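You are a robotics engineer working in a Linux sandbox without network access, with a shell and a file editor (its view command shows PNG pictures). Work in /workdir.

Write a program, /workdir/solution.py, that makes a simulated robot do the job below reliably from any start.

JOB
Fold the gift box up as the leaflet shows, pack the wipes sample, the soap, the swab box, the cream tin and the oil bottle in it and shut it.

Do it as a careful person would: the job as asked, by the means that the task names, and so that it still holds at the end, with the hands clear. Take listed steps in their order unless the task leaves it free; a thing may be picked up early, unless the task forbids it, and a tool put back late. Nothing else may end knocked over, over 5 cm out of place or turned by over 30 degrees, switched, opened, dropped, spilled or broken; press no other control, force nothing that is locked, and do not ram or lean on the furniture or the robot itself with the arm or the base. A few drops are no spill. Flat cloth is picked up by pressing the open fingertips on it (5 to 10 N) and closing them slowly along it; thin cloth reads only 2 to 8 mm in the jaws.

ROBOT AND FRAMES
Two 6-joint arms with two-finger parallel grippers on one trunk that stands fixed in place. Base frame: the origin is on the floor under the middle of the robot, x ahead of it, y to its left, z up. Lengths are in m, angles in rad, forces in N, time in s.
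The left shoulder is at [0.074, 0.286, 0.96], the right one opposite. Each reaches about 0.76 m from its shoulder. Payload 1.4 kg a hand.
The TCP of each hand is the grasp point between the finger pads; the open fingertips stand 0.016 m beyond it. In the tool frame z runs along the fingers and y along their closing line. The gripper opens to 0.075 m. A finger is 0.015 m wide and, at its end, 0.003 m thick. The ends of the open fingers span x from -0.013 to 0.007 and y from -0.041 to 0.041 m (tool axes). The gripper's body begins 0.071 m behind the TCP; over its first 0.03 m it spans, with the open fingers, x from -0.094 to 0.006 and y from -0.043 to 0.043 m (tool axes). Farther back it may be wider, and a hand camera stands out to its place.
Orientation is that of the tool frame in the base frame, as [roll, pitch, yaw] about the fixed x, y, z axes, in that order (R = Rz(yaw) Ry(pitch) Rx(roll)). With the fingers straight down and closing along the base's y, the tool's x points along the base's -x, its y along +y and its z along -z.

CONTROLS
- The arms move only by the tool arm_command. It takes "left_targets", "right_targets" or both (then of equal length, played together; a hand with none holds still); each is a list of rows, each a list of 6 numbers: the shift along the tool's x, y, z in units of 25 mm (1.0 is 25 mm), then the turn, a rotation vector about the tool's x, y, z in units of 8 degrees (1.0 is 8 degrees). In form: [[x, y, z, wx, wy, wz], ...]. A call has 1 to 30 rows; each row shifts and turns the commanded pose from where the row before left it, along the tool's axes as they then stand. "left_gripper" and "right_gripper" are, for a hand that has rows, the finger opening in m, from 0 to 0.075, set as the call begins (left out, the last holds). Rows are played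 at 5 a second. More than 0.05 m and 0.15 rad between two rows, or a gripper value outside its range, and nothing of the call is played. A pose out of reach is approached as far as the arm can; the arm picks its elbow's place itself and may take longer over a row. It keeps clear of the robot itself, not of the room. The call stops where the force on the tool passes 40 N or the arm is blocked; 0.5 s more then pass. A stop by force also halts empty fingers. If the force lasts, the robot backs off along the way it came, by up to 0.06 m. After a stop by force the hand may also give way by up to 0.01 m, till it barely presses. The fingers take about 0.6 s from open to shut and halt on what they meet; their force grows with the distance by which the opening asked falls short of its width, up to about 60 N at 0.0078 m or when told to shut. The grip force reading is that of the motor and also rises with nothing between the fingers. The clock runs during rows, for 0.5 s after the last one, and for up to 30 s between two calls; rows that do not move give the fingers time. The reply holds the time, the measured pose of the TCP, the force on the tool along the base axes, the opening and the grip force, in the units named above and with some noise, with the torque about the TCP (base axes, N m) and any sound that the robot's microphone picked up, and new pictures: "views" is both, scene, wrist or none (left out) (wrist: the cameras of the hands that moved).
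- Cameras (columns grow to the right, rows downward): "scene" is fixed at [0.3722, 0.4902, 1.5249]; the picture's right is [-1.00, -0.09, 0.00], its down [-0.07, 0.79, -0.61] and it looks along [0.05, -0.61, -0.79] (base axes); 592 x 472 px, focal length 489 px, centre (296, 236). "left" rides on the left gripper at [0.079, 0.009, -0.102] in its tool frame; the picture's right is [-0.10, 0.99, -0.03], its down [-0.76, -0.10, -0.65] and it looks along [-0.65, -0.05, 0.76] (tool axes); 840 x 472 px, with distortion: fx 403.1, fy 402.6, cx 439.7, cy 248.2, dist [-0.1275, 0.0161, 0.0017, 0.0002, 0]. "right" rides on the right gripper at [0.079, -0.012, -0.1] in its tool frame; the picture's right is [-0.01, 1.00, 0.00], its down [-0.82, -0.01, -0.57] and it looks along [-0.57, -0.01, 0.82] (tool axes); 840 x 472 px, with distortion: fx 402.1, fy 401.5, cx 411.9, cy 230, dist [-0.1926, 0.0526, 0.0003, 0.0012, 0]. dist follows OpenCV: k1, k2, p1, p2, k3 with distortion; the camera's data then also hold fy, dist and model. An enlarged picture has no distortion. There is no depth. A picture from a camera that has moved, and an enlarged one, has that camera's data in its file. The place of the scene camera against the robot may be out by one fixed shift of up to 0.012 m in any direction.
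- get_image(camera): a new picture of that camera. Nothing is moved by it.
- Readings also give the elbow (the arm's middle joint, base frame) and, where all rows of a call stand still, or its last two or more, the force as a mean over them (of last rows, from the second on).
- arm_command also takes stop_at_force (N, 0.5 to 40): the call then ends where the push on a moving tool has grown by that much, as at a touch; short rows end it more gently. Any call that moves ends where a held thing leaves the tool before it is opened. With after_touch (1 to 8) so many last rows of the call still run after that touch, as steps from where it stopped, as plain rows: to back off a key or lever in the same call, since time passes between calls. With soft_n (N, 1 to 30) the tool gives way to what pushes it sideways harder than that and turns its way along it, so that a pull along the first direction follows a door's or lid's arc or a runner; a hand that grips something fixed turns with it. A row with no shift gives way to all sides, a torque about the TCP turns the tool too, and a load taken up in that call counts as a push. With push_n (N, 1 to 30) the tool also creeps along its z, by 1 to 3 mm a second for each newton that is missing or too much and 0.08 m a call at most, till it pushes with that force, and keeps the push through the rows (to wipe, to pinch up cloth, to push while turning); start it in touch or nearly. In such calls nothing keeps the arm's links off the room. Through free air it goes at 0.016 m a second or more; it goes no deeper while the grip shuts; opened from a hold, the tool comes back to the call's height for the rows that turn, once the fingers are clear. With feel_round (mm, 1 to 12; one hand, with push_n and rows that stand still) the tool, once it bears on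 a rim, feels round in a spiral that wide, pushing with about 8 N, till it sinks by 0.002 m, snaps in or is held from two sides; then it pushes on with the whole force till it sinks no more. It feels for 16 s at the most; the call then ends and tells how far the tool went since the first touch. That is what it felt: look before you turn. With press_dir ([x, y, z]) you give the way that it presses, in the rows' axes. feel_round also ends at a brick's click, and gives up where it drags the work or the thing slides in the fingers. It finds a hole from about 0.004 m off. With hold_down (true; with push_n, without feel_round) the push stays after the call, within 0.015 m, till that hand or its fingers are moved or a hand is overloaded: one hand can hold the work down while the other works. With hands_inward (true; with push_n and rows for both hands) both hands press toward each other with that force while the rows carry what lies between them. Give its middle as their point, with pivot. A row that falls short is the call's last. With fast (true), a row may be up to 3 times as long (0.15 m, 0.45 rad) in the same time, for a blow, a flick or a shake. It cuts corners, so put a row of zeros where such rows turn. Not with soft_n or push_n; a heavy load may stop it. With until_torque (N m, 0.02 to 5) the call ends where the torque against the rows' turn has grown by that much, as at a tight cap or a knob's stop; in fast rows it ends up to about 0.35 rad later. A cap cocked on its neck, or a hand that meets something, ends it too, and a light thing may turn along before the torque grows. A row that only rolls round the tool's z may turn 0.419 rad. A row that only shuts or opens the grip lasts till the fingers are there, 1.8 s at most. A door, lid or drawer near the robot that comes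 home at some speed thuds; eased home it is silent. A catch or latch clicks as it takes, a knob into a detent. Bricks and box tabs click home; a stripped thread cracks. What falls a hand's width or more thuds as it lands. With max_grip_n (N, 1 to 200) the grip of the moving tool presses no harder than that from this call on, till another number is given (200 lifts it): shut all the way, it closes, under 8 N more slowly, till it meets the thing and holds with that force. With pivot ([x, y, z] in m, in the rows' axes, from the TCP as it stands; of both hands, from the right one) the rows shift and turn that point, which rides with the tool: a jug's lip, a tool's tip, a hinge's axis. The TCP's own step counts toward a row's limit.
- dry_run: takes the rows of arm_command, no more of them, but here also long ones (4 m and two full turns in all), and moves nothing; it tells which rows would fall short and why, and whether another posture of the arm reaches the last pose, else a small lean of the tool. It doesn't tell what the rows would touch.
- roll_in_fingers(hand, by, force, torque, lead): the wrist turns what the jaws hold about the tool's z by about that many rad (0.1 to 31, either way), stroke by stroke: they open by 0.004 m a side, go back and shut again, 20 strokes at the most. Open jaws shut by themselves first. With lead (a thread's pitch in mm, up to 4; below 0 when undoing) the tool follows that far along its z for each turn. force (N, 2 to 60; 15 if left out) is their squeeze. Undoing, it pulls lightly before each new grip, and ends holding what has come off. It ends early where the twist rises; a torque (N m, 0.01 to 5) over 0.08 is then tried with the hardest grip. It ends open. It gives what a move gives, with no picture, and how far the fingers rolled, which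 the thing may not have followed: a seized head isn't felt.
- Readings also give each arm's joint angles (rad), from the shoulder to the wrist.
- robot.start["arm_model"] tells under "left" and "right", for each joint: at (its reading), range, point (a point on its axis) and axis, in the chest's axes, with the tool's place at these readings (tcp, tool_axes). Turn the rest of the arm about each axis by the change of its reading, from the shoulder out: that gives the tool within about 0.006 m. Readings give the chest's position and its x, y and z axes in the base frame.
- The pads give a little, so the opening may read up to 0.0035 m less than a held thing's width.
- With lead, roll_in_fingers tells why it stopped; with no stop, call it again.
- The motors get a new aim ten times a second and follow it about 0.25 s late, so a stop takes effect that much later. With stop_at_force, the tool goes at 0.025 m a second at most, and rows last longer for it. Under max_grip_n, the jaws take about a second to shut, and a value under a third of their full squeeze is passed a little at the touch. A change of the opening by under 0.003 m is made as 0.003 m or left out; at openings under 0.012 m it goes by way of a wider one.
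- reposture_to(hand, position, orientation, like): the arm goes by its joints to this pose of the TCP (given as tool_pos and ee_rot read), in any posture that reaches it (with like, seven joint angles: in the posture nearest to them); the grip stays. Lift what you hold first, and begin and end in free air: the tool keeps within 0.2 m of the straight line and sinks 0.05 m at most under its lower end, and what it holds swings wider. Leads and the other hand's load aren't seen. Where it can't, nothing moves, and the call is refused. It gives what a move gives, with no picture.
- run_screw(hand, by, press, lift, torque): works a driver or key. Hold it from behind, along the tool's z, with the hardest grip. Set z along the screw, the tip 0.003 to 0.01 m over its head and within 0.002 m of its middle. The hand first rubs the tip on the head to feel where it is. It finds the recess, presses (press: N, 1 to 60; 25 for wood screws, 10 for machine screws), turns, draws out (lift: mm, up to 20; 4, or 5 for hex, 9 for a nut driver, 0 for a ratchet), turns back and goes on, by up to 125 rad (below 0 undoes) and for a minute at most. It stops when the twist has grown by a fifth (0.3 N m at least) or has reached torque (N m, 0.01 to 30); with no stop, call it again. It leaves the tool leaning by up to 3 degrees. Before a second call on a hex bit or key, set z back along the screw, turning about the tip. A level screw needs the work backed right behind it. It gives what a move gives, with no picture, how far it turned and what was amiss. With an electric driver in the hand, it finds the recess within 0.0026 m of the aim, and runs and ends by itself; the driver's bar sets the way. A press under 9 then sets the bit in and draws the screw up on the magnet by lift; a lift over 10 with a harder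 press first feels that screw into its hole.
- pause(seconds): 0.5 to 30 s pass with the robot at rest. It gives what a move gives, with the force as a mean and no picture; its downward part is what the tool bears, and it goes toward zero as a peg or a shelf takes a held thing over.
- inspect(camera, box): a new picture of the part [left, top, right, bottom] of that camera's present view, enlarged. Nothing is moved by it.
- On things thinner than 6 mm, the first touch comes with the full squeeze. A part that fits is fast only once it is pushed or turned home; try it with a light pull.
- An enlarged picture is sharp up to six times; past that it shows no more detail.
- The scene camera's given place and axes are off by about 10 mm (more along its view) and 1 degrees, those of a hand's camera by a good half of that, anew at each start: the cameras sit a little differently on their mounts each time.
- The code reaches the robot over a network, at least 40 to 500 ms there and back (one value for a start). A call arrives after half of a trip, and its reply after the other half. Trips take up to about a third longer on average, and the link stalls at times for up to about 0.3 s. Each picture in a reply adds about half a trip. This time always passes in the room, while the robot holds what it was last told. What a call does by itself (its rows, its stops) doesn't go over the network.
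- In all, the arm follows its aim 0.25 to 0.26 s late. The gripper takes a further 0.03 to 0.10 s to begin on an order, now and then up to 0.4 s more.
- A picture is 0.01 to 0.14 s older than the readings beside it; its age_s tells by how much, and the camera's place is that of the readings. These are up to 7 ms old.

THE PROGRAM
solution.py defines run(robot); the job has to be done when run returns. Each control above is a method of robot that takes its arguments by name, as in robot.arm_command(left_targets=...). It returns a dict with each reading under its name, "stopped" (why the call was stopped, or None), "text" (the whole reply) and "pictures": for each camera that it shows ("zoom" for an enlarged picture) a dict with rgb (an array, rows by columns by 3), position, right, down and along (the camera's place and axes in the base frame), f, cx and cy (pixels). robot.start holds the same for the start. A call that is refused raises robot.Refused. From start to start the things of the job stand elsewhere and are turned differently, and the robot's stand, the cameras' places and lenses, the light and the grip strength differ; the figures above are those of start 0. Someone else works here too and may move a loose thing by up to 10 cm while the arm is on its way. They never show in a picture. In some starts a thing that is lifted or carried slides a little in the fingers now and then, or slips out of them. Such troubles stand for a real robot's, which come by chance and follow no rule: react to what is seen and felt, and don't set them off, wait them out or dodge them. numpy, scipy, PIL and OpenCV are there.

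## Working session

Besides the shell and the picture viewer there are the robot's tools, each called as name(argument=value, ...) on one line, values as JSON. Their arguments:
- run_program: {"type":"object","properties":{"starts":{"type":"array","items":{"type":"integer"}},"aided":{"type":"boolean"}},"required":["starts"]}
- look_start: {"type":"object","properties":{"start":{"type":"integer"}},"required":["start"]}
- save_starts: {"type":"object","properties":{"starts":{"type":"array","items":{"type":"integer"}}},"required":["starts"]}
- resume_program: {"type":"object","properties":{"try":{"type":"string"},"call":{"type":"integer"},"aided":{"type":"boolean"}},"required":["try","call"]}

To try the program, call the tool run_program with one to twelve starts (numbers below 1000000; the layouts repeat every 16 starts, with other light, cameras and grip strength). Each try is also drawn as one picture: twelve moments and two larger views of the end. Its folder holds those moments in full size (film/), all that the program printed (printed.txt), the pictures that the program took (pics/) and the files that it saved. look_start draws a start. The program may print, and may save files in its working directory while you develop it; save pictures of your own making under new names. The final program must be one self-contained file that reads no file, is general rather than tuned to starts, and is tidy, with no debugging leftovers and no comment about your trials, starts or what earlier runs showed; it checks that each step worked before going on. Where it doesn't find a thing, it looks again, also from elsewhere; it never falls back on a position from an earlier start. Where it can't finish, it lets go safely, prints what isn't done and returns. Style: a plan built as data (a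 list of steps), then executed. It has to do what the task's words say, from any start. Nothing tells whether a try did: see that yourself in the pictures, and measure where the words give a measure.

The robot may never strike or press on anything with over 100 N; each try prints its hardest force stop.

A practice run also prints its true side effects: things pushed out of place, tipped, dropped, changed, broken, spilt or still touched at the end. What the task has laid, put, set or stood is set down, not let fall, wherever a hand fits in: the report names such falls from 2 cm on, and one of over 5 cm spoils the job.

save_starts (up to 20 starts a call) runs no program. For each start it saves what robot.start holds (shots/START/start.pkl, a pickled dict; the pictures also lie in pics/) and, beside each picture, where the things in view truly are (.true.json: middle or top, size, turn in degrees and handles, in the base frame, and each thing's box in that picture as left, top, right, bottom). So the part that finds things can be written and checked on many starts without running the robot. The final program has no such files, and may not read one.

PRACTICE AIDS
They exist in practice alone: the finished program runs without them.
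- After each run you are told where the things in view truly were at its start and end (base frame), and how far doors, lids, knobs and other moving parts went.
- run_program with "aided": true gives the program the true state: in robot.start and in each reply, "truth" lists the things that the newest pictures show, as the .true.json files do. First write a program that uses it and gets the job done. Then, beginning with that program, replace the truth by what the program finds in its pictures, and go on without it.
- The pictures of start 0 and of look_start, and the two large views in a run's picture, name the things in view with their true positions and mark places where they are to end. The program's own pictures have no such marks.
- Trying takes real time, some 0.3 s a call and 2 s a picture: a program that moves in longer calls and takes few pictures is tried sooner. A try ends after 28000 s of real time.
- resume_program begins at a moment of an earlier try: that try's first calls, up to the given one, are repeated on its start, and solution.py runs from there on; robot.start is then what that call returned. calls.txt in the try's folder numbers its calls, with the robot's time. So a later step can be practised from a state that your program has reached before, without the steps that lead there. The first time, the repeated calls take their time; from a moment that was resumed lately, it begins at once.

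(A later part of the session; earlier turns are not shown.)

```bash
cd /workdir; cat src/d_view.py src/e_room.py src/eg_gifts.py
```

```text
# ---------------------------------------------------------------- pictures

def sample(image, pixels, outside=np.nan):
    flat = np.nan_to_num(pixels, nan=-9).reshape(-1, pixels.shape[-2], 2).astype(np.float32)
    values = cv2.remap(image, flat, None, cv2.INTER_LINEAR, borderValue=(outside,) * 3)
    return values.reshape(pixels.shape[:-1] + image.shape[2:])


class View:
    """A picture with its camera. `given` is the pose that came with it, `pose` the corrected one."""

    def __init__(self, picture, hand=None, read=None, opening=75, other_arm=None):
        self.hand, self.read, self.opening, self.other_arm = hand, read, opening, other_arm
        self.rgb, self.cast = np.asarray(picture['rgb'], np.uint8), np.zeros(3, np.float32)
        self.given = at(*np.multiply(picture['position'], 1000))
        axes = np.array([picture['right'], picture['down'], picture['along']]).T
        self.given[:3, :3] = Rotation.from_matrix(axes).as_matrix()
        self.pose = self.given
        self.focal = np.array([picture['f'], picture.get('fy', picture['f'])])
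        self.centre = np.array([picture['cx'], picture['cy']]) - .5
        self.distortion = np.array(picture.get('dist', np.zeros(5)), float)

    def project(self, points, pose=None):
        """Pixels of the points; NaN for those that the lens does not cover."""
        pose = self.pose if pose is None else pose
        local = (points - pose[:3, 3]) @ pose[:3, :3]
        depth = np.where(local[..., 2] > norm(local[..., :2]) / 1.7, local[..., 2], np.nan)
        x, y = local[..., 0] / depth, local[..., 1] / depth
        k1, k2, p1, p2, k3 = self.distortion
        r2 = x * x + y * y
        gain = 1 + r2 * (k1 + r2 * (k2 + r2 * k3))
        bent = [x * gain + 2 * p1 * x * y + p2 * (r2 + 2 * x * x), y * gain + p1 * (r2 + 2 * y * y) + 2 * p2 * x * y]
        return np.stack(bent, -1) * self.focal + self.centre

    def log_colours(self, blur=.8):
        return np.log(cv2.GaussianBlur(self.rgb.astype(np.float32), (0, 0), blur) + 25)

    def pinkness(self):
        return self.log_colours() @ np.float32([1, -2, 1])

    def brightness(self):
        return self.log_colours().mean(2)


# The table is mapped in square cells.
CELL = 5
MAP_CORNER = np.array([-50, -650])
MAP_XY = MAP_CORNER + CELL * np.stack(np.meshgrid(np.arange(200), np.arange(290), indexing='ij'), -1)


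def disc(radius):
    return cv2.getStructuringElement(cv2.MORPH_ELLIPSE, (2 * round(radius) + 1,) * 2)


def cells_of(points):
    cells = np.clip(np.rint((points[..., :2] - MAP_CORNER) / CELL).astype(int), 0, np.array(MAP_XY.shape[:2]) - 1)
    return cells[..., 0], cells[..., 1]


def from_above(view, image, height, grid=MAP_XY):
    """The image as it falls on a grid's cells at that height."""
    return sample(image, view.project(np.dstack([grid, np.full(grid.shape[:2], height)])))


def best_match(votes, grid, outline, yaws, rim):
    """The x, y and yaw at which an outline has high votes inside and low ones on a rim round it, and how well."""
    cell = grid[1, 0, 0] - grid[0, 0, 0]
    half, best = int((norm(outline).max() + rim) / cell) + 2, (np.zeros(3), 0)
    for yaw in yaws:
        corners = np.rint(8 * (outline @ rz(yaw)[:2, :2].T / cell + half)).astype(np.int32)
        inside = cv2.fillPoly(np.zeros((2 * half + 1,) * 2, np.float32), [corners[:, ::-1]], 1, shift=3)
        around = cv2.dilate(inside, disc(rim / cell)) - inside
        stencil = cv2.blur(inside / inside.sum() - around / around.sum(), (3, 3)) / 2
        match = cv2.filter2D(np.float32(votes), -1, stencil, borderType=cv2.BORDER_CONSTANT)
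        if match.max() > best[1]:
            best = np.r_[grid.reshape(-1, 2)[match.argmax()], yaw].astype(float), match.max()
    return best


def find_blank(view, height, yaws=range(-180, 180, 3)):
    """Rough x, y and yaw of the flat blank, and the share of it that shows."""
    pink, bright = (from_above(view, image, height) for image in (view.pinkness(), view.brightness()))
    lit = bright > np.nanpercentile(bright, 80) - .55
    if lit.sum() < 500:
        return np.zeros(3), 0
    middle = (np.percentile(pink[lit], 15) + np.percentile(pink[lit], 97)) / 2
    votes = np.where(lit, np.clip((pink - middle) / .1, -1, 1), 0).astype(np.float32)
    best = np.zeros(3), 0
    for yaw in yaws:
        corners = BLANK @ rz(yaw)[:2, :2].T / CELL + 64
        stencil = cv2.fillPoly(np.zeros((129, 129), np.float32), [np.rint(corners[:, ::-1]).astype(np.int32)], 1)
        rim = cv2.dilate(stencil, np.ones((9, 9), np.uint8)) - stencil
        match = cv2.filter2D(votes, -1, (stencil - rim) / (stencil + rim).sum(), borderType=cv2.BORDER_CONSTANT)
        if match.max() > best[1]:
            best = np.r_[MAP_XY.reshape(-1, 2)[match.argmax()], yaw].astype(float), match.max()
    return best


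def camera_on_blank(view, guess):
    """The camera's pose in the frame of the flat blank and its covariance, or None if it is unclear."""
    points, normals = along_edges(BLANK, 5, 2)
    points[:, 2] = 2 * HALF_BOARD
    pink, bright, pose = view.pinkness(), view.brightness(), guess
    for reach in (40, 30, 20, 12, 8, 5, 4):
        pixels = view.project(points, pose)
        way = view.project(points + np.cross([0, 0, 1], normals), pose) - pixels
        out = np.c_[-way[:, 1], way[:, 0]] / norm(way)[:, None]
        steps = np.arange(-reach - 3, reach + 3.1, .25)
        values = sample(pink, pixels[:, None] + out[:, None] * steps[:, None])
        drop = np.nan_to_num(sum(values[:, 12 - k:len(steps) - 12 - k] - values[:, 12 + k:len(steps) - 12 + k]
                                 for k in (3, 6, 9)) / 3)
        edge = pixels + out * steps[12 + drop.argmax(1), None]
        good = (drop.max(1) > .1) & (sample(bright, edge + out * 12) > sample(bright, edge - out * 4) - .55)
        if good.sum() < 50:
            return None

        def misfit(change):
            found = np.nan_to_num(view.project(points[good], pose @ from_vector(change)) - edge[good])
            return np.r_[(found * out[good]).sum(1), change * .03]

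        fit = least_squares(misfit, np.zeros(6), loss='cauchy', f_scale=reach / 6, max_nfev=15)
        pose = pose @ from_vector(fit.x)
    if np.median(np.abs(fit.fun)) > .7:
        return None
    return pose, inv(fit.jac.T @ fit.jac) * 1.5 ** 2


OPEN_TIPS = np.array([[-38.7, 6, 0], [38.7, 6, 0]])


def find_fingertips(views):
    """The pixels of the two open fingertips in these pictures of one hand camera; NaN where unclear."""
    tips = np.full((2, 2), np.nan)
    for i, (u, v) in enumerate(np.rint(np.nan_to_num(views[0].project(OPEN_TIPS, inv(views[0].read) @ views[0].given)))):
        patches = [cv2.getRectSubPix(view.rgb, (120, 100), (u - .5, v + 9.5)).mean(2) for view in views]
        patch = cv2.GaussianBlur(np.median([patch / patch.mean() for patch in patches], 0), (0, 0), .7)
        level, _ = cv2.threshold(np.uint8(patch / patch.max() * 255), 0, 1, cv2.THRESH_OTSU)
        _, labels = cv2.connectedComponents(np.uint8(patch / patch.max() * 255 <= level))
        if labels[-1].any():
            rows, columns = np.nonzero(labels == np.bincount(labels[-1][labels[-1] > 0]).argmax())
            top = rows < rows.min() + 4
            if rows.min() > 2 and 12 < top.sum() < 50:
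                tips[i] = u - 60 + columns[top].mean(), v - 40 + rows.min() - .5
    return tips


def calibrate(arms, sightings, place, height):
    """Fits the arms' errors, the blank's place and the table's height to (view, pose, covariance)s."""
    play = np.diag([.8, .8, .8, .15, .15, .15]) ** 2
    stacks, tips = {}, {}
    for hand in HANDS:
        own = [(view.read, view.given, inv(pose), inv(np.linalg.cholesky(covariance + play)))
               for view, pose, covariance in sightings if view.hand == hand]
        if own:
            stacks[hand] = [np.array(column) for column in zip(*own)]
            views = [view for view, _, _ in sightings if view.hand == hand]
            tips[hand] = views[0], find_fingertips(views)

    def misfit(values):
        blank = at(*(place[:2] + values[36:38]), height + values[39]) @ rz(place[2] + values[38])
        parts = [values[36:] / 30]
        for hand, errors in zip(HANDS, values[:36].reshape(2, 18)):
            arms[hand].errors = errors * Arm.ERROR_SPREAD
            parts.append(errors)
            if hand in stacks:
                read, given, seen, weight = stacks[hand]
                off = to_vector(seen @ inv(blank) @ arms[hand].true_camera(read, given))
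                parts.append((weight @ off[..., None]).ravel())
                view, pixels = tips[hand]
                camera = inv(view.read) @ view.given @ from_vector(arms[hand].errors[12:])
                parts.append(np.nan_to_num(view.project(OPEN_TIPS, camera) - pixels).ravel())
        return np.concatenate(parts)

    values = least_squares(misfit, np.zeros(40), loss='soft_l1', f_scale=2, max_nfev=25).x
    misfit(values)
    return place + values[36:39], height + values[39]
# ---------------------------------------------------------------- the room

FINGER_HEIGHTS, FINGER_THICKNESS = [0, 12, 25, 42, 68], [2.5, 3.7, 5, 10, 22]
TALLEST = 320


def finger_width(height):
    return 12 + .91 * height


def hand_points(opening):
    """Points on the hull of the hand."""
    fingers = [(side * min(43, opening / 2 + thickness), 6 - share * finger_width(z), z)
               for z, thickness in zip(FINGER_HEIGHTS, FINGER_THICKNESS) for side in (-1, 1) for share in (0, .5, 1)]
    return np.array([*fingers, *product((-43, 0, 43), (-94, -44, 6), (87, 125)),
                     *product((-30, 30), (-74, -14), (165, 215)), *product((-18, 18), (65, 100), (108, 140))])


def grown(image, margin):
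    return cv2.dilate(image.astype(np.float32), disc(margin / CELL))


def stamp(image, points, value):
    corners = np.rint((points[:, :2] - MAP_CORNER)[:, ::-1] / CELL).astype(np.int32)
    return cv2.fillPoly(image, [corners], float(value))


def empty_map():
    return np.zeros(MAP_XY.shape[:2], np.float32)


def marked(points):
    mask = empty_map() > 0
    mask[cells_of(points)] = True
    return mask


def distance_to(mask):
    return np.minimum(cv2.distanceTransform(np.uint8(~mask), cv2.DIST_L2, 3), 99) * CELL


class Relief:
    """Tells how far points are from the things that stand on the table."""

    def __init__(self, table, heights):
        beside = np.array([distance_to(heights > z) for z in range(0, 400, 10)]) ** 2
        squares = np.minimum(beside, 80 ** 2)
        for layers in range(1, 9):
            np.minimum(squares[layers:], beside[:-layers] + (10 * layers - 10) ** 2, out=squares[layers:])
        self.table, self.gaps = table, np.sqrt(squares)

    def gap(self, points):
        layer = np.clip((points[..., 2] - self.table) // 10, 0, len(self.gaps) - 1).astype(int)
        return self.gaps[(layer, *cells_of(points))]


def in_sight(view, hand_poses, points):
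    """Which of the points the hand camera of this view would show, clear of the open fingers."""
    local = carry(inv(hand_poses), points)
    camera = inv(view.read) @ view.given
    return sample(unmasked(view), view.project(local, camera), 0) > .5


def unmasked(view):
    """An image that is 0 where a hand camera sees its own fingers."""
    mask = np.ones(view.rgb.shape[:2], np.float32)
    for side in (-1, 1):
        finger = np.array([(side * (view.opening / 2 + x), y, z) for z, thickness in ((-5, 3), (42, 10), (68, 22), (85, 24))
                           for x in (-5, thickness + 5) for y in (10, 2 - finger_width(z))])
        pixels = view.project(finger, inv(view.read) @ view.given)
        cv2.fillConvexPoly(mask, cv2.convexHull(pixels[~np.isnan(pixels[:, 0])].astype(np.int32)), 0)
    return mask


def tints(view, blur=.8):
    """An image of red less green, green less blue and brightness, free of the camera's cast; NaN on its own fingers."""
    image = view.log_colours(blur) @ np.float32([[1, 0, 1 / 3], [-1, 1, 1 / 3], [0, -1, 1 / 3]]) - view.cast
    image[unmasked(view) == 0] = np.nan
    return image


def behind_trunk(camera, points):
    """Which of the points the robot's trunk hides from a camera at this place."""
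    hidden = np.zeros(points.shape[:-1], bool)
    for height in (825, 890):
        cross = points + (camera - points) * ((height - points[..., 2:]) / (camera[2] - points[..., 2:]))
        hidden |= (cross[..., 0] < 180) & (np.abs(cross[..., 1]) < 390) & (camera[2] > height)
    return hidden


def shadowed(camera, points, balls):
    """Which of the points an arm hides from a camera at this place."""
    rays = (points - camera) / norm(points - camera)[:, None]
    along = (balls - camera) @ rays.T
    aside = np.sqrt(np.maximum(norm(balls - camera)[..., None] ** 2 - along ** 2, 0))
    return ((aside < BALL_RADII[:, None] + 15) & (along > 0) & (along < norm(points - camera))).any(-2)


def behind_robot(view, points):
    return behind_trunk(view.pose[:3, 3], points) | shadowed(view.pose[:3, 3], points, view.other_arm)


def shrunk(mask, margin):
    return grown(~mask, margin) == 0


def cast_down(view, points, table):
    """Where the view shows these points against the table."""
    eye = view.pose[:3, 3]
    return eye + (points - eye) * (eye[2] - table) / (eye[2] - points[..., 2:])


BLIND, BARE, DARK, TAKEN = range(4)


def table_votes(view, table, known, bodies):
    """What the view shows on each cell; it is BARE with the colour of the known cells, or behind one of the bodies."""
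    seen = from_above(view, tints(view, 1.5), table)
    shown = ~np.isnan(seen[..., 0])
    shown[shown] = ~behind_robot(view, np.c_[MAP_XY[shown], np.full(shown.sum(), table)])
    if (shown & known).sum() < 150:
        return empty_map() + BLIND
    seen -= np.median(seen[shown & known], 0)
    covered = empty_map()
    for points in bodies:
        stamp(covered, cv2.convexHull(np.float32(cast_down(view, points, table)[:, :2]))[:, 0], 1)
    alike = (norm(seen[..., :2]) < .06) & (seen[..., 2] < .22)
    return np.select([~shown, grown(covered, 10) > 0, seen[..., 2] < -.45, alike], [BLIND, BARE, DARK, BARE], TAKEN)


def table_top(gains, middle):
    """The cells behind the table's front edge and within its right end, so drawn that they hold the most gain."""
    best = -np.inf, None
    for yaw in range(-45, 46):
        depth, run = np.moveaxis(np.clip((MAP_XY - middle) @ rz(yaw)[:2, :2] // CELL + 200, 0, 399).astype(int), -1, 0)
        sums = np.bincount((400 * depth + run).ravel(), gains.ravel(), 400 ** 2).reshape(400, 400)[230::-1, 270::-1].cumsum(0).cumsum(1)
        if sums.max() > best[0]:
            front, end = np.subtract([230, 270], np.unravel_index(sums.argmax(), sums.shape))
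            best = sums.max(), (depth >= front) & (run >= end)
    return best[1]


def map_room(views, table, blank, bodies):
    """How far each cell lies within the table, and how tall things other than the bodies stand on it."""
    votes = np.array([table_votes(view, table, grown(blank, 45) > grown(blank, 15), bodies) for view in views])
    looks, covered = (votes != BLIND).sum(0), grown(blank, 10) > 0
    bare = grown(shrunk((votes == BARE).sum(0) > .4 * looks, 5), 5) > 0
    in_shade = ((votes == DARK).sum(0) > .3 * looks) & (MAP_XY[..., 0] < 280)
    top = table_top(np.select([covered | (looks == 0), bare, in_shade], [0, 1, -.4], -1.5), MAP_XY[covered].mean(0))
    support = distance_to(~top) - distance_to(top)
    things = grown(shrunk((support > 20) & ~bare & ~covered & ~in_shade & (looks > 0), 5), 5) > 0
    heights = things * np.minimum(support + 10, TALLEST)
    for height in (200, 140, 100, 60, 35):
        seen_through = empty_map()
        for view, vote in zip(views, votes):
            if view.pose[2, 3] > table + height + 30:
                ground = cast_down(view, np.dstack([MAP_XY, empty_map() + table + height]), table)
                seen_through += (bare & (vote == BARE))[cells_of(ground)]
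        heights[(heights > height) & (seen_through > 0)] = height
    count, labels, stats, _ = cv2.connectedComponentsWithStats(np.uint8(things))
    for label in range(1, count):
        if stats[label, cv2.CC_STAT_AREA] * CELL ** 2 > 12000 and MAP_XY[labels == label, 0].mean() > 480:
            large = np.maximum.accumulate(labels == label, 0)
            heights[large] = TALLEST
    heights[(looks == 0) & (MAP_XY[..., 0] > 260) & top & ~covered] = 170
    return support, heights
# ---------------------------------------------------------------- the gifts

@dataclass
class Gift:
    """`slot` is its x, y and yaw in the box, and `tint` its colour, or None if its top is white."""
    size: tuple
    slot: tuple
    tint: tuple
    outline: np.ndarray = None

    def __post_init__(self):
        if self.outline is None:
            self.outline = mirrored([(1, -1), (1, 1)]) * self.size[:2] / 2

    @property
    def points(self):
        return np.array([(x, y, z) for z in (0, self.size[2]) for x, y in self.outline])

    @property
    def round(self):
        return self.size[0] == self.size[1]

    def gap(self, points):
        """How far these points, given in its own frame, are from it."""
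        return norm(np.maximum(np.abs(points) - np.multiply(self.size, [.5, .5, 1]), 0))


GIFTS = {
    'wipes sample': Gift((72, 52, 22), (-77, 3, 90), (-.065, .44)),
    'soap': Gift((60, 40, 20), (-11, -23, 0), (.06, .45)),
    'swab box': Gift((70, 34, 18), (-4, 30, 0), (-.24, -.16)),
    'cream tin': Gift((48, 48, 18), (72, 27, 90), None, rz(np.arange(0, 360, 20))[:, :2, 0] * 22),
    'oil bottle': Gift((76, 34, 18), (66, -25, 0), (.3, .36), mirrored([(17, -38), (17, 22), (8, 24), (8, 38)])[::-1, ::-1]),
}
CARD_AND_TABLE_TINT = np.array([.145, .025])


def colour_cast(views, table, blank):
    """What one camera adds to every tint, judged by the card and the table."""
    seen = np.array([from_above(view, tints(view) + view.cast, table) for view in views])
    card, rim = (np.nanmedian(seen[:, cells].reshape(-1, 3), 0) for cells in (blank > 0, grown(blank, 45) > grown(blank, 15)))
    return np.float32([*np.nan_to_num((card + rim)[:2] / 2 - CARD_AND_TABLE_TINT), 0])


def gift_votes(gift, seen, cell):
    """For the tints on a grid: up to 1 where they look like the gift, down to -1 where they do not."""
    tint, light = np.nan_to_num(seen[..., :2]), np.nan_to_num(seen[..., 2], nan=9)
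    surroundings = cv2.morphologyEx(light, cv2.MORPH_OPEN, np.ones((int(30 / cell) * 2 + 1,) * 2))
    votes = white = np.clip(np.minimum((.1 - norm(tint)) / .035, (light - surroundings - .17) / .08), -1, 1)
    if gift.tint:
        along, across = np.moveaxis(tint @ rz(atan2(*gift.tint[::-1]))[:2, :2], -1, 0)
        votes = np.clip(np.minimum((along / norm(gift.tint) - .5) / .2, 1.1) - (across / .1) ** 2, -1, 1)
        votes = np.where(cv2.dilate(np.uint8(votes > .5), disc(16 / cell)), np.maximum(votes, white), votes)
    votes = cv2.morphologyEx(np.where(light < 9, votes, -1), cv2.MORPH_CLOSE, disc(5 / cell))
    return np.where(light < 9, votes, np.nan)


def spot_gift(gift, images, table, grid, yaws, hidden, taken):
    """The place on the grid where the (view, tints) best show the gift, and how well they do."""
    points = np.dstack([grid, np.full(grid.shape[:2], table + 8)])
    total, weights = 0, .03
    for view, image in images:
        levels = [4, gift.size[2] - 2] if gift.tint else [gift.size[2]]
        votes = np.min([gift_votes(gift, from_above(view, image, table + z, grid), grid[1, 0, 0] - grid[0, 0, 0]) for z in levels], 0)
        shown = ~np.isnan(votes)
        shown[shown] = ~hidden(view, points[shown])
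        distance = norm(points - view.pose[:3, 3])
        weight = shown * ((view.pose[2, 3] - table) / distance) ** 3 * np.minimum(view.focal[0] / distance, 1.5)
        total, weights = total + np.nan_to_num(votes) * weight, weights + weight
    return best_match(np.where(taken[cells_of(grid)], -1, total / weights), grid, gift.outline, [0] if gift.round else yaws, 8)


def grid_round(place, reach, cell):
    steps = np.arange(-reach, reach + 1, cell)
    return place[:2] + np.stack(np.meshgrid(steps, steps, indexing='ij'), -1)
```

```bash
cd /workdir; cat src/f_ops.py src/g_job.py
```

```text
# ---------------------------------------------------------------- knacks
# A knack is a list of moves in the box's frame. `spin` (0 or 180) tells which way round the hand is.

@dataclass
class Key:
    """A pose of the hand and the load that it exerts; the force acts at `point`, else between the fingertips."""
    pose: np.ndarray
    force: tuple = (0, 0, 0)
    moment: tuple = (0, 0, 0)
    point: tuple = None

    def placed(self, frame):
        lever = np.zeros(3) if self.point is None else self.point - self.pose[:3, 3]
        return Key(frame @ self.pose, frame[:3, :3] @ self.force, frame[:3, :3] @ (self.moment + np.cross(lever, self.force)))


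@dataclass
class Move:
    hand: str
    frame: np.ndarray
    keys: list
    opening: float = None
    squeeze: float = 200
    stride: float = 20
    swing: float = 5.7
    wait: float = 0
    holds: tuple = None
    loosely: bool = False
    arrive: bool = False
    together: 'Move' = None

    def __post_init__(self):
        self.keys, self.frame = [key.placed(self.frame) for key in self.keys], at()


def down(force):
    return 0, 0, -force


def inward(moment):
    """The moment that folds a panel, in the frame of its crease."""
    return 0, -moment, 0


def ramp(value, full):
    return float(np.clip(value / full, 0, 1))


def arrive(hand, frame, pose, opening):
    return Move(hand, frame, [Key(pose)], opening, arrive=True)


def reach_in(hand, pose, opening, start=52):
    """Moves that bring the hand to a pose along its fingers, slowly at the end."""
    return [arrive(hand, pose, at(z=start), opening), Move(hand, pose, [Key(at(z=z)) for z in (38, 28, 20, 13, 7, 3, 0)])]


def along_crease(name, x, y):
    """Where along a panel's crease this point of the flat blank lies."""
    return carry(FROM_CREASE[name], [[x, y, 0]])[0, 1]


def breadth(name, angles=FLAT):
    """How far a panel reaches from its crease, with all that is in line with it."""
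    names = [name]
    for other in FLAT:
        if PANELS[other].parent in names and angles[other] < 25:
            names.append(other)
    return max(carry(FROM_CREASE[name], PANEL_POINTS[other])[:, 0].max() for other in names)


def resistance(bend):
    """The share of its greatest moment with which a crease resists."""
    return np.interp(bend, [0, 15, 45, 90], [0, 1, .85, .6])


def nip_ear(angles, ear, hand, spin):
    """Bends a flat ear up: one fingertip stands behind its crease, the other finger rolls its edge up."""
    behind, press, top = 11, 21, 34
    span = behind + breadth(ear)
    frame = crease(ear, angles) @ at(y=along_crease(ear, np.sign(PANELS[ear].hinge[0]) * (148 if 'back' in ear else 142), 0))
    stand = (-behind, 0, HALF_BOARD)

    def key(lean, opening, rise=0, force=0, moment=0):
        pose = at(z=rise) @ at(*stand) @ ry(lean) @ at(opening / 2 + 1) @ rz(spin)
        return Key(pose, (-.27 * force, 0, -force), inward(moment), stand)

    landing = ((13, 0), (6, 0), (2.5, 0), (0, 2), (0, 6), (0, 11), (0, 16), (0, press))
    return [
        arrive(hand, frame, key(3, span + 5, 35).pose, span + 5),
        Move(hand, frame, [key(3.6, span + 5, *step) for step in landing]),
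        Move(hand, frame, [key(3.6, span - 2, 0, press)] * 6, opening=0, squeeze=16),
        Move(hand, frame, [key(-lean, span - 2, 0, press, 120 * ramp(lean, 15)) for lean in (8, 16, 24, top)], swing=1.2, holds=(45, 72)),
        Move(hand, frame, [key(-top, span - 2, *step) for step in (*landing[::-1], (45, 0))], opening=75)]


def lever_side(angles, ear, hand, spin, top):
    """Starts a side wall's fold, holding its raised ear by the edges."""
    side = PANELS[ear].parent
    frame = crease(side) @ at(y=along_crease(side, 0, np.sign(PANELS[ear].hinge[1]) * (35 + breadth(ear))))

    def key(angle, load=0, out=0):
        return Key(at(z=5 * load) @ ry(-angle) @ at(23.3, 0, 2.5 + out) @ rz(spin), down(.5 * load), inward(220 * load))

    rest = .4 * top
    return [
        *reach_in(hand, frame @ key(0, 0, -1.5).pose, 56),
        Move(hand, frame, [key(0)] * 5, opening=0, squeeze=22, holds=(33, 44)),
        Move(hand, frame, [key(angle, ramp(angle + 4, 20)) for angle in np.linspace(0, top, 13)], swing=3, wait=4),
        Move(hand, frame, [key(top + (rest - top) * ease, 1 - ease) for ease in np.linspace(.2, 1, 5)]),
        Move(hand, frame, [key(rest)] * 3 + [key(rest, 0, 50)], opening=54)]


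def clamp_over(angles, name, hand, spin, lean, tilt, goal, moment, press, wait, depth=10, squeeze=55):
    """Straddles a half-raised panel, shuts the fingers on its faces and leans it inward."""
    frame = crease(name, angles)
    raised = atan2(frame[2, 0], frame[2, 2])
    frame, start = frame @ ry(raised), angles[name] + raised
    lean = min(lean, 90 - start)
    outer = breadth(name) * cos(lean + start) + 9
    depth = max(depth, ((outer + 3) * sin(lean) + 1.5 - frame[2, 3]) / cos(lean) + abs(tilt) / 9)
    grip = breadth(name) * (1 - sin(lean + start)) + depth
    inner = depth * cos(lean + start) / sin(lean + start) - 11
    astride = ry(lean) @ at((outer + inner) / 2, 0, depth) @ rz(spin) @ rx(-tilt)

    def key(angle, share=1, out=0):
        load = share * resistance(angle - start)
        return Key(ry(-angle) @ at(grip + out) @ ry(90) @ rz(spin) @ rx(-tilt), down(press * load), inward(moment * load), (0, 0, 0))

    return [
        *reach_in(hand, frame @ astride, outer - inner, breadth(name) + 15),
        Move(hand, frame, [key(90 - lean)] * 4, opening=0, squeeze=squeeze, stride=4, holds=(.8, 9)),
        Move(hand, frame, [key(angle) for angle in np.linspace(90 - lean, goal, 12)], wait=wait, loosely=True),
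        Move(hand, frame, [key(goal - 30 * ease, 1 - ease) for ease in (.25, .5, .75, 1)], loosely=True),
        Move(hand, frame, [key(goal - 30, 0)] * 2 + [key(goal - 30, 0, 60)], opening=25)]


def sweep_over(angles, name, hand, spin, tilt, goal, wait):
    """Creases a half-raised panel of the lid: one fingertip stands on the lid, the other lays the panel over."""
    frame, stand = crease(name), np.array([-50, 0, HALF_BOARD])

    def step(angle, loads, wait=0, lead=0):
        x, _, z = carry(ry(-angle), [[27, 0, -HALF_BOARD]])[0] - stand
        opening = np.hypot(x, z) - 1
        pose = at(*stand) @ ry(-atan2(z, x)) @ at(opening / 2 + 1, 0, abs(tilt) / 9) @ rz(spin) @ rx(-tilt)
        return Move(hand, frame, [Key(at(z=rise) @ pose, (-lead, 0, -force)) for rise, force in loads], opening, stride=10, wait=wait)

    above = step(30, [(crease(name, angles)[2, 3] + 55, 0)])
    return [
        arrive(hand, at(), above.keys[0].pose, above.opening),
        step(30, [(7, 0), (2, 0), (0, 3), (0, 18)]),
        *(step(angle, [(0, 18)], lead=4) for angle in (55, 70, 84, 97, 110, 123, 138)),
        step(goal, [(0, 18)] * 2, wait, 2),
        step(125, [(0, 8)] * 2),
        step(80, [(0, 3), (0, 0), (above.keys[0].pose[2, 3], 0)])]


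def leaning(heading, lean, spin):
    """The hand's turn when it leans toward this heading."""
    return rz(heading) @ ry(lean) @ rz(spin)


def hold_down(hand, spot, stance, press=16):
    """Presses on a spot of the box with shut fingers; the last move ends this."""
    frame = at(*spot)
    keys = [Key(at(z=rise) @ stance, down(force)) for rise, force in
            ((17, 0), (7, 0), (2, 0), (0, 3), (0, 8), (0, (8 + press) / 2), (0, press))]
    above = stance @ at(z=75)
    return [arrive(hand, frame, above, 0), Move(hand, frame, keys), Move(hand, frame, [keys[4], keys[2], Key(above)])]


def ear_grip(angles, ear, spin, angle, spare):
    """The pose, in the frame of its crease, of a hand that holds an ear from above, `spare` farther out than need be."""
    upright = rx(-90 * np.sign(crease(ear, angles)[2, 1])) @ rz(90 + spin)
    reach, depth = (24, 7) if upright[0, 1] < 0 else (35, 4)
    return ry(-angle) @ at(reach + spare) @ upright @ at(z=spare / 2 - depth)


def twist_ear(angles, ear, hand, spin, goal=158, wait=16, press=3):
    """Takes the ear of a standing side by its faces, from above, and turns it inward."""
    frame, start = crease(ear, angles), angles[ear]

    def key(angle, load=0, rise=0):
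        pose = ear_grip(angles, ear, spin, angle, 10) @ at(z=rise)
        return Key(pose, -frame[2, :3] * press * load, inward(130 * load), (0, 0, 0))

    back = max(start, .62 * goal) if goal > start else goal + 15
    return [
        *reach_in(hand, frame @ key(start).pose, 26),
        Move(hand, frame, [key(start)] * 3, opening=0, squeeze=40, holds=(.8, 6)),
        Move(hand, frame, [key(angle, ramp(angle - start, 20)) for angle in np.linspace(start, goal, 20)], swing=8.3, wait=wait),
        Move(hand, frame, [key(goal + (back - goal) * ease, 1 - ease) for ease in np.linspace(.125, 1, 8)], swing=8.3),
        Move(hand, frame, [key(back)] * 2 + [key(back, 0, 55)], opening=22)]


def tip_box(angles, ear, hand, spin, top, wait=4):
    """Starts the fold of the front or back wall: holding an ear, it tips the box over that wall's crease."""
    hinge = crease('front wall' if 'front' in ear else 'back wall')
    grip = inv(hinge) @ crease(ear, angles) @ ear_grip(angles, ear, spin, angles[ear], 0)
    square = {**angles, PANELS[ear].parent: 85}
    held = inv(hinge) @ crease(ear, square) @ ear_grip(square, ear, spin, 85, 0)

    def key(angle, load):
        return Key(ry(angle) @ blend(grip, held, ramp(angle, 30)), down(9 * load), inward(-330 * load), (0, held[1, 3], 0))

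    return [
        *reach_in(hand, hinge @ grip, 26),
        Move(hand, hinge, [Key(grip)] * 3, opening=0, holds=(.8, 6)),
        Move(hand, hinge, [key(angle, ramp(angle + 4, 20)) for angle in np.linspace(0, top, 13)], swing=4, wait=wait),
        Move(hand, hinge, [key(top * (1 - ease), max(0, 1 - 2 * ease)) for ease in np.linspace(.1, 1, 10)], swing=4),
        Move(hand, hinge, [Key(grip)] * 2 + [Key(grip @ at(z=55))], opening=22)]


SHUT_FINGERS = np.array([(side * np.interp(z, FINGER_HEIGHTS, FINGER_THICKNESS), 6 - share * finger_width(z), z)
                         for z in range(0, 70, 2) for side in (-1, 1) for share in np.linspace(0, 1, 7)])


def push_on(angles, name, reach, stance, moment):
    """The key at which the shut fingers fold a panel by its outer face, their tips that far from its crease."""
    face = crease(name, angles) @ ry(-angles[name])
    cloud = SHUT_FINGERS @ (face[:3, :3].T @ stance[:3, :3]).T + [reach, 0, 0]
    cloud = cloud[(cloud[:, 0] > 0) & (cloud[:, 0] < breadth(name, angles))]
    touch = cloud[cloud[:, 2].argmax()]
    tip, point = carry(face, [[reach, 0, -HALF_BOARD - touch[2]], [*touch[:2], -HALF_BOARD]])
    pose = at(*tip) @ stance @ at(z=max(0, 5 - tip[2]) / stance[2, 2])
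    return Key(pose, face[:3, 2] * moment / max(touch[0], .8 * reach), point=point)


def push_up(angles, name, hand, spin, veer, goal, reach, moment, wait):
    """Gets shut fingers under a wall and pushes it up, while the floor is held down."""
    heading = PANELS[name].heading + veer

    def key(angle, share):
        return push_on({**angles, name: angle}, name, reach, leaning(heading, 45, spin), moment * share * resistance(angle - angles[name]))

    keys = [key(angle, 1) for angle in np.linspace(np.clip(angles[name] - 8, 8, 60), goal, 20)]
    entry = at(*rz(heading)[:3, 0] * 55) @ keys[0].pose
    back = [key(goal * (1 - .6 * ease), max(0, 1 - 1.3 * ease)) for ease in (.2, .4, .6, .8, 1)]
    return [
        arrive(hand, at(), at(z=60) @ entry, 0),
        Move(hand, at(), [Key(at(z=6) @ entry), *keys], wait=wait),
        Move(hand, at(), back + [Key(at(*crease(name)[:2, 0] * out, rise) @ back[-1].pose) for out, rise in ((15, 0), (50, 40))])]


def shut_lid(angles, hand, spin, tilt):
    """One finger pushes the lid over; the other gets behind the back wall and backs the box while the flap is tucked."""
    def key(wall, lid, moment=0, lean=45, backing=0, rise=0):
        face = crease('lid', {**FLAT, 'back wall': wall}) @ ry(-lid)
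        tip = carry(face, [[66, 0, -HALF_BOARD - rise]])[0]
        return Key(at(*tip) @ leaning(90, lean, 0) @ at(38.5) @ rz(spin) @ rx(-tilt), face[:3, 2] * moment / 66 - [0, backing, 0], point=tip)

    start, backing = angles['back wall'], flap_moment(angles, FLAP_TUCKED) / 27
    entry = key(start - 14, angles['lid'])
    move = partial(Move, hand, at(), stride=8)
    return [
        arrive(hand, at(), at(0, 70, 50) @ entry.pose, 75),
        move([entry] + [key(start + (90 - start) * share, angles['lid'] + 6 * share, 110 * share) for share in (0, .33, .67, 1)]
             + [key(90, lid, moment, backing=.7) for lid, moment in ((20, 300), (35, 270), (50, 240)) if lid > angles['lid'] + 10]
             + [key(90, 61, 200, 38)], wait=3),
        move([key(90, 61, 180, 38, backing)]),
        move([key(90, 71, 220, 33, backing), key(90, 81, 260, 27, backing)], stride=5),
        move([key(90, 83, 300, 26)]),
        move([key(90, 90, 400, 18), key(90, 90, 900, 15)], wait=20),
        move([key(90, 90, 200, 15), key(90, 90, 0, 12, rise=10), key(90, 90, 0, 12, rise=80)], stride=20)]


FLAP_TUCKED = 114


def flap_moment(angles, angle):
    return float(np.clip(4 * (angle - angles['flap']), 0, 200))


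def tuck_flap(angles, hand, spin, veer):
    """Steadies the front wall while the lid comes over, then bends the flap and leads it down inside that wall."""
    def key(lid, flap):
        return push_on({**FLAT, 'back wall': 90, 'lid': lid, 'flap': flap}, 'flap', 25, leaning(veer - 90, 25, spin), flap_moment(angles, flap))

    keys = [key(61, flap) for flap in np.linspace(min(angles['flap'], 90) - 20, FLAP_TUCKED, 6)]
    inside = key(80, FLAP_TUCKED)
    return [
        *hold_down(hand, (0, -60, 48), leaning(veer - 90, 40, spin), 13),
        Move(hand, at(), [Key(keys[0].pose @ at(z=30)), keys[0]]),
        Move(hand, at(), keys[1:], stride=8),
        Move(hand, at(), [key(71, FLAP_TUCKED), inside], stride=5),
        Move(hand, at(), [Key(at(0, -14, 2) @ inside.pose), Key(at(0, -60, 70) @ inside.pose)])]


def seat_tabs(hand, spin, tilt, press=30):
    """Presses on the top of the front wall till the tabs click home."""
    def key(rise, force=0, inside=6):
        return Key(at(-inside, 0, 48 + rise) @ rz(spin) @ rx(-tilt), down(force))

    frame = crease('front wall')
    return [
        arrive(hand, frame, key(16).pose, 5),
        Move(hand, frame, [key(16), key(8), key(3), key(0), key(0, 3), key(0, press)], stride=10, wait=2),
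        Move(hand, frame, [key(0, 3), key(20), key(45, 0, -30)])]


def tuck_front(angles, hand, spin, tilt):
    """Rolls the front wall up and over the ears, pinches the inner wall to it and strokes the tabs into their slots."""
    def key(inside, height, opening=10, lean=0, push=0, press=0):
        tip = (-inside, 0, height)
        return Key(at(*tip) @ ry(lean) @ at(opening / 2) @ rz(spin) @ rx(-tilt), (-push, 0, -press), point=tip)

    move = partial(Move, hand, crease('front wall'), stride=8, loosely=True)
    raising = [key(22 - out, 64, 46, 46, 3 * ramp(35 - out, 35), 2 * ramp(35 - out, 35)) for out in (55, 45, 35, 25, 15, 7, 0)]
    low, high = key(8, 4), key(8, 24)
    return [
        arrive(hand, crease('front wall'), key(-70, 90, 46, 46).pose, 46),
        move([key(-55, 58, 46, 46)], stride=20),
        move(raising + [key(28, 58, 46, 36, 2, 4), key(30, 49, 46, 30, 1, 12)]),
        move([key(26, 58, 46, 36, 0, 2), key(8, 72, 46, 44), key(25, 67, 46, 44, 3, 2)], stride=12),
        move([key(32, 59, 46, 36, 2, 4), key(35, 50, 46, 26, 1, 7)], swing=4),
        move([key(34, 42, 46, 20, 0, 11), key(31, 35, 46, 16, 0, 13), key(27, 28, 46, 13, 0, 15)], stride=4),
        move([key(24, 22, 29, 12, 0, 11)] * 4, 26, 50),
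        move([key(18, 17, 19, 7, 0, 8)] * 4, 14, 50, holds=(7, 29)),
        move([key(26, 12, 28, 4, 0, 7)] * 2 + [key(26, 4, 28, 2, 0, 6)] * 3, 28),
        move([key(16, 4, 18, 1, 0, 2)] * 2 + [low] * 4, 0, wait=1.5, holds=(6, 12)),
        move([low] * 2 + [high] * 2, 13),
        move([high] * 5, 0, 20),
        move([key(8, 24, press=12), key(8, 14, press=25)], wait=2),
        move([key(8, 14, press=12), key(8, 14)], stride=20),
        move([key(8, 14)] * 2 + [key(8, 62)], 18, stride=20),
        *seat_tabs(hand, spin, tilt, 22)]


def slide_box(angles, wall, hand, spin, tilt, way):
    """Takes a standing wall from above and slides the box through the poses of the way."""
    grip = crease(wall) @ at(-3.4 * (wall == 'front wall'), 0, 26) @ rz(spin) @ rx(-tilt)
    astride = at(*crease(wall)[:2, 0] * 38 * cos(angles[wall])) @ grip
    return [
        *reach_in(hand, astride, 30),
        Move(hand, grip, [Key(at())] * 3, opening=0, squeeze=25, stride=5, holds=(.8, 14)),
        Move(hand, at(), [Key(pose @ grip) for pose in [*way, way[-1]]], stride=16, swing=4),
        Move(hand, way[-1] @ astride, [Key(at())] * 2 + [Key(at(z=55))], opening=30)]


def drag_blank(hand, y, spin, way):
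    """Presses the open fingertips on the flat blank and drags it through the poses of the way."""
    stand = at(0, y, 2 * HALF_BOARD) @ rz(spin)
    pull = 3 * way[-1][:3, 3] / max(norm(way[-1][:3, 3]), 1) + down(6)
    return [
        *reach_in(hand, stand, 75),
        Move(hand, at(), [Key(stand, down(3)), Key(stand, down(6))] + [Key(pose @ stand, pull) for pose in [*way, way[-1]]], stride=12),
        Move(hand, way[-1] @ stand, [Key(at(), down(3)), Key(at()), Key(at(z=55))])]


def take(gift, hand, spin, tilt):
    grasp, width = at(z=5 + abs(tilt) / 9) @ rz(90 + spin) @ rx(-tilt), gift.size[1]
    return [
        *reach_in(hand, grasp, width + 22),
        Move(hand, at(), [Key(grasp)] * 5, opening=0, squeeze=8, holds=(width - 8, width + 5)),
        Move(hand, at(), [Key(at(z=65) @ grasp)], holds=(width - 8, width + 5))]


def put(gift, hand, spin, tilt, frame=at()):
    grasp, width = at(z=5 + abs(tilt) / 9) @ rz(90 + spin) @ rx(-tilt), gift.size[1]
    return [
        Move(hand, frame, [Key(at(z=65) @ grasp)], holds=(width - 8, width + 5), arrive=True),
        Move(hand, frame, [Key(at(z=z) @ grasp) for z in (30, 18, 9, 4, 1)] + [Key(grasp, down(1.5))]),
        Move(hand, frame, [Key(grasp)] * 3 + [Key(at(z=70) @ grasp)], opening=width + 6)]
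# ---------------------------------------------------------------- the worker

PARKED = {'left': np.array([60., 5, 5, 80, 0, 0]), 'right': np.array([-60., 5, 5, 80, 0, 0])}
LADEN_HAND = np.r_[hand_points(75), [[0, -38, 0], [0, 0, 0], [0, 38, 0]]]


class Worker:
    """Knows where things are, and moves the arms among them."""

    def __init__(self, robot):
        self.driver = Driver(robot)
        self.arms = {hand: Arm(hand) for hand in HANDS}
        self.chance = np.random.default_rng(0)
        self.table = 740.
        self.place = None
        self.angles = dict(FLAT)
        self.expected = {}
        self.gifts = {}
        self.fixed = empty_map()
        self.support = empty_map()

    @property
    def box(self):
        return self.on_table(self.place)

    def on_table(self, places):
        return at(places[..., 0], places[..., 1], self.table) @ rz(places[..., 2])

    def gift_points(self, name):
        return carry(self.on_table(self.gifts[name]), GIFTS[name].points)

    def in_box(self, name):
        return name in self.gifts and (np.abs(carry(inv(self.box), self.gift_points(name))[:, :2]) < [118, 66]).all()

    def loose_gifts(self):
        return [name for name in self.gifts if not self.in_box(name)]

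    def move_box(self, place):
        """Notes a new place for the box and what is in it."""
        for name in list(filter(self.in_box, self.gifts)):
            self.gifts[name] = place_of(self.on_table(place) @ inv(self.box) @ self.on_table(self.gifts[name]))
        self.place = place

    def gift_heights(self, names):
        heights = empty_map()
        for name in names:
            stamp(heights, self.gift_points(name)[:len(GIFTS[name].outline)], GIFTS[name].size[2])
        return heights

    def relief(self, but=None):
        heights = np.maximum(self.fixed, self.gift_heights(self.gifts.keys() - {but}))
        if self.place is not None:
            points = carry(self.box, np.r_[box_points(self.angles), box_points({**self.angles, **self.expected})])
            raised = empty_map()
            np.maximum.at(raised, cells_of(points), points[:, 2] - self.table - 2 * HALF_BOARD)
            heights = np.maximum(heights, cv2.morphologyEx(raised, cv2.MORPH_CLOSE, np.ones((5, 5))))
        return Relief(self.table, heights)

    def room_for(self, hand, joints, other_joints, relief):
        """The least gap between the arm and the room, the trunk or the other arm."""
        arm, balls = self.arms[hand], arm_balls(hand, joints)
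        hull = carry(arm.mount() @ hand_pose(hand, joints + arm.errors[:6]), LADEN_HAND)
        return np.min([relief.gap(hull).min(-1) - 8, hull[..., 2].min(-1) - self.table,
                       relief.gap(balls[..., OF_FOREARM, :]).min(-1) - 45, trunk_room(balls) - 5,
                       arms_apart(balls, arm_balls(OTHER[hand], other_joints)) - 15], 0)

    def route(self, hand, goal):
        """Joint angles along a free way to the goal."""
        start, other, relief = self.driver.joints(hand), self.driver.joints(OTHER[hand]), self.relief()
        ends, shares = np.array([start, goal]), np.linspace(0, 1, 13)[1:, None]
        end_room, end_tips = self.room_for(hand, ends, other, relief), hand_pose(hand, ends)[:, :3, 3]
        via, found = ends.mean(0), []
        for count, spread in ((1, 0), (60, 12), (200, 30), (100, 8)):
            vias = via + self.chance.normal(0, spread, (count, 1, 6))
            vias = vias[(joint_room(vias[:, 0]) > 2) | (count == 1)]
            ways = np.concatenate([start + (vias - start) * shares, vias + (goal - vias) * shares], 1)
            from_ends = norm(hand_pose(hand, ways)[..., None, :3, 3] - end_tips)
            wanted = np.minimum((end_room - 3 + from_ends / 4).min(-1), 30)
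            lack = np.maximum(wanted - self.room_for(hand, ways, other, relief), 0).sum(1)
            found += zip(20 * lack + norm(np.diff(ways, axis=1)).sum(1), lack, vias[:, 0], ways)
            _, least, via, way = min(found, key=lambda entry: entry[0])
            if least == 0:
                break
        return way

    def rows_along(self, hand, way):
        """Rows that follow the joint angles in strides as long as allowed."""
        way = np.r_[[self.driver.joints(hand)], way]
        fine = np.array([np.interp(np.linspace(0, 1, 241), np.linspace(0, 1, len(way)), joint) for joint in way.T]).T
        poses = hand_pose(hand, fine)
        steps = to_vector(inv(poses[:-1]) @ poses[1:])
        effort = np.r_[0, np.maximum(norm(steps[:, :3]) / 36, norm(steps[:, 3:]) / 7).cumsum()]
        marks = np.linspace(0, effort[-1], int(effort[-1]) + 2)[1:-1]
        return self.driver.rows_through(hand, [*poses[np.searchsorted(effort, marks)], poses[-1]], 46, 8.5)

    def travel(self, hand, goal, opening=75, settle=0):
        rows = self.rows_along(hand, self.route(hand, goal))
        self.driver.play({hand: rows + rows[-1:] * settle}, **grip_of(hand, opening))
        self.driver.anchor(hand)

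    def park(self, *hands):
        for hand in hands or HANDS:
            if np.abs(self.driver.joints(hand) - PARKED[hand]).max() > 1:
                self.travel(hand, PARKED[hand])

    def rows_of(self, move, frame):
        keys = [key.placed(frame) for key in move.keys]
        poses = [self.arms[move.hand].command(key.pose, key.force, key.moment) for key in keys]
        return self.driver.rows_through(move.hand, poses, move.stride, move.swing)

    def do(self, move, frame):
        if move.arrive:
            self.travel(move.hand, self.arms[move.hand].joints(frame @ move.keys[0].pose), move.opening)
        else:
            paths = {part.hand: self.rows_of(part, frame) for part in (move, move.together) if part}
            self.driver.play(paths, move.loosely, **grip_of(move.hand, move.opening, move.squeeze))
        if move.wait:
            self.driver.wait(move.wait)
        if move.holds and not move.holds[0] < self.driver.opening(move.hand) < move.holds[1]:
            raise Mishap('the fingers do not hold what they should')

    def make_way(self, moves, frame):
        """Takes the other arm out of the way of the hand that moves first."""
        hand = moves[0].hand
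        poses = frame @ np.array([key.pose for move in moves if move.hand == hand for key in move.keys])
        other = arm_balls(OTHER[hand], self.driver.joints(OTHER[hand]))
        if arms_apart(arm_balls(hand, self.arms[hand].joints(poses)), other).min() < 60 or (
                other[0, 2] < self.table + 190 and all(move.hand == hand for move in moves)):
            self.park(OTHER[hand])

    def perform(self, moves, frame):
        self.make_way(moves, frame)
        for move in moves:
            self.do(move, frame)

    def let_go(self):
        """Takes the load off each hand that is low, opens it a little and draws it out along its fingers."""
        for hand in HANDS:
            pose = self.driver.read(hand)
            if pose[2, 3] < self.table + 120:
                with suppress(Mishap):
                    self.driver.play({hand: self.driver.rows_through(hand, [pose], 10)})
                joints = np.clip(joints_for(hand, at(z=[0, 0, 10, 30]) @ pose @ at(z=[0, 0, 35, 60])), *(JOINT_RANGE * .99))
                with suppress(Mishap):
                    self.driver.play({hand: self.driver.rows_through(hand, hand_pose(hand, joints), 15)},
                                     **grip_of(hand, self.driver.opening(hand) + 16))
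```

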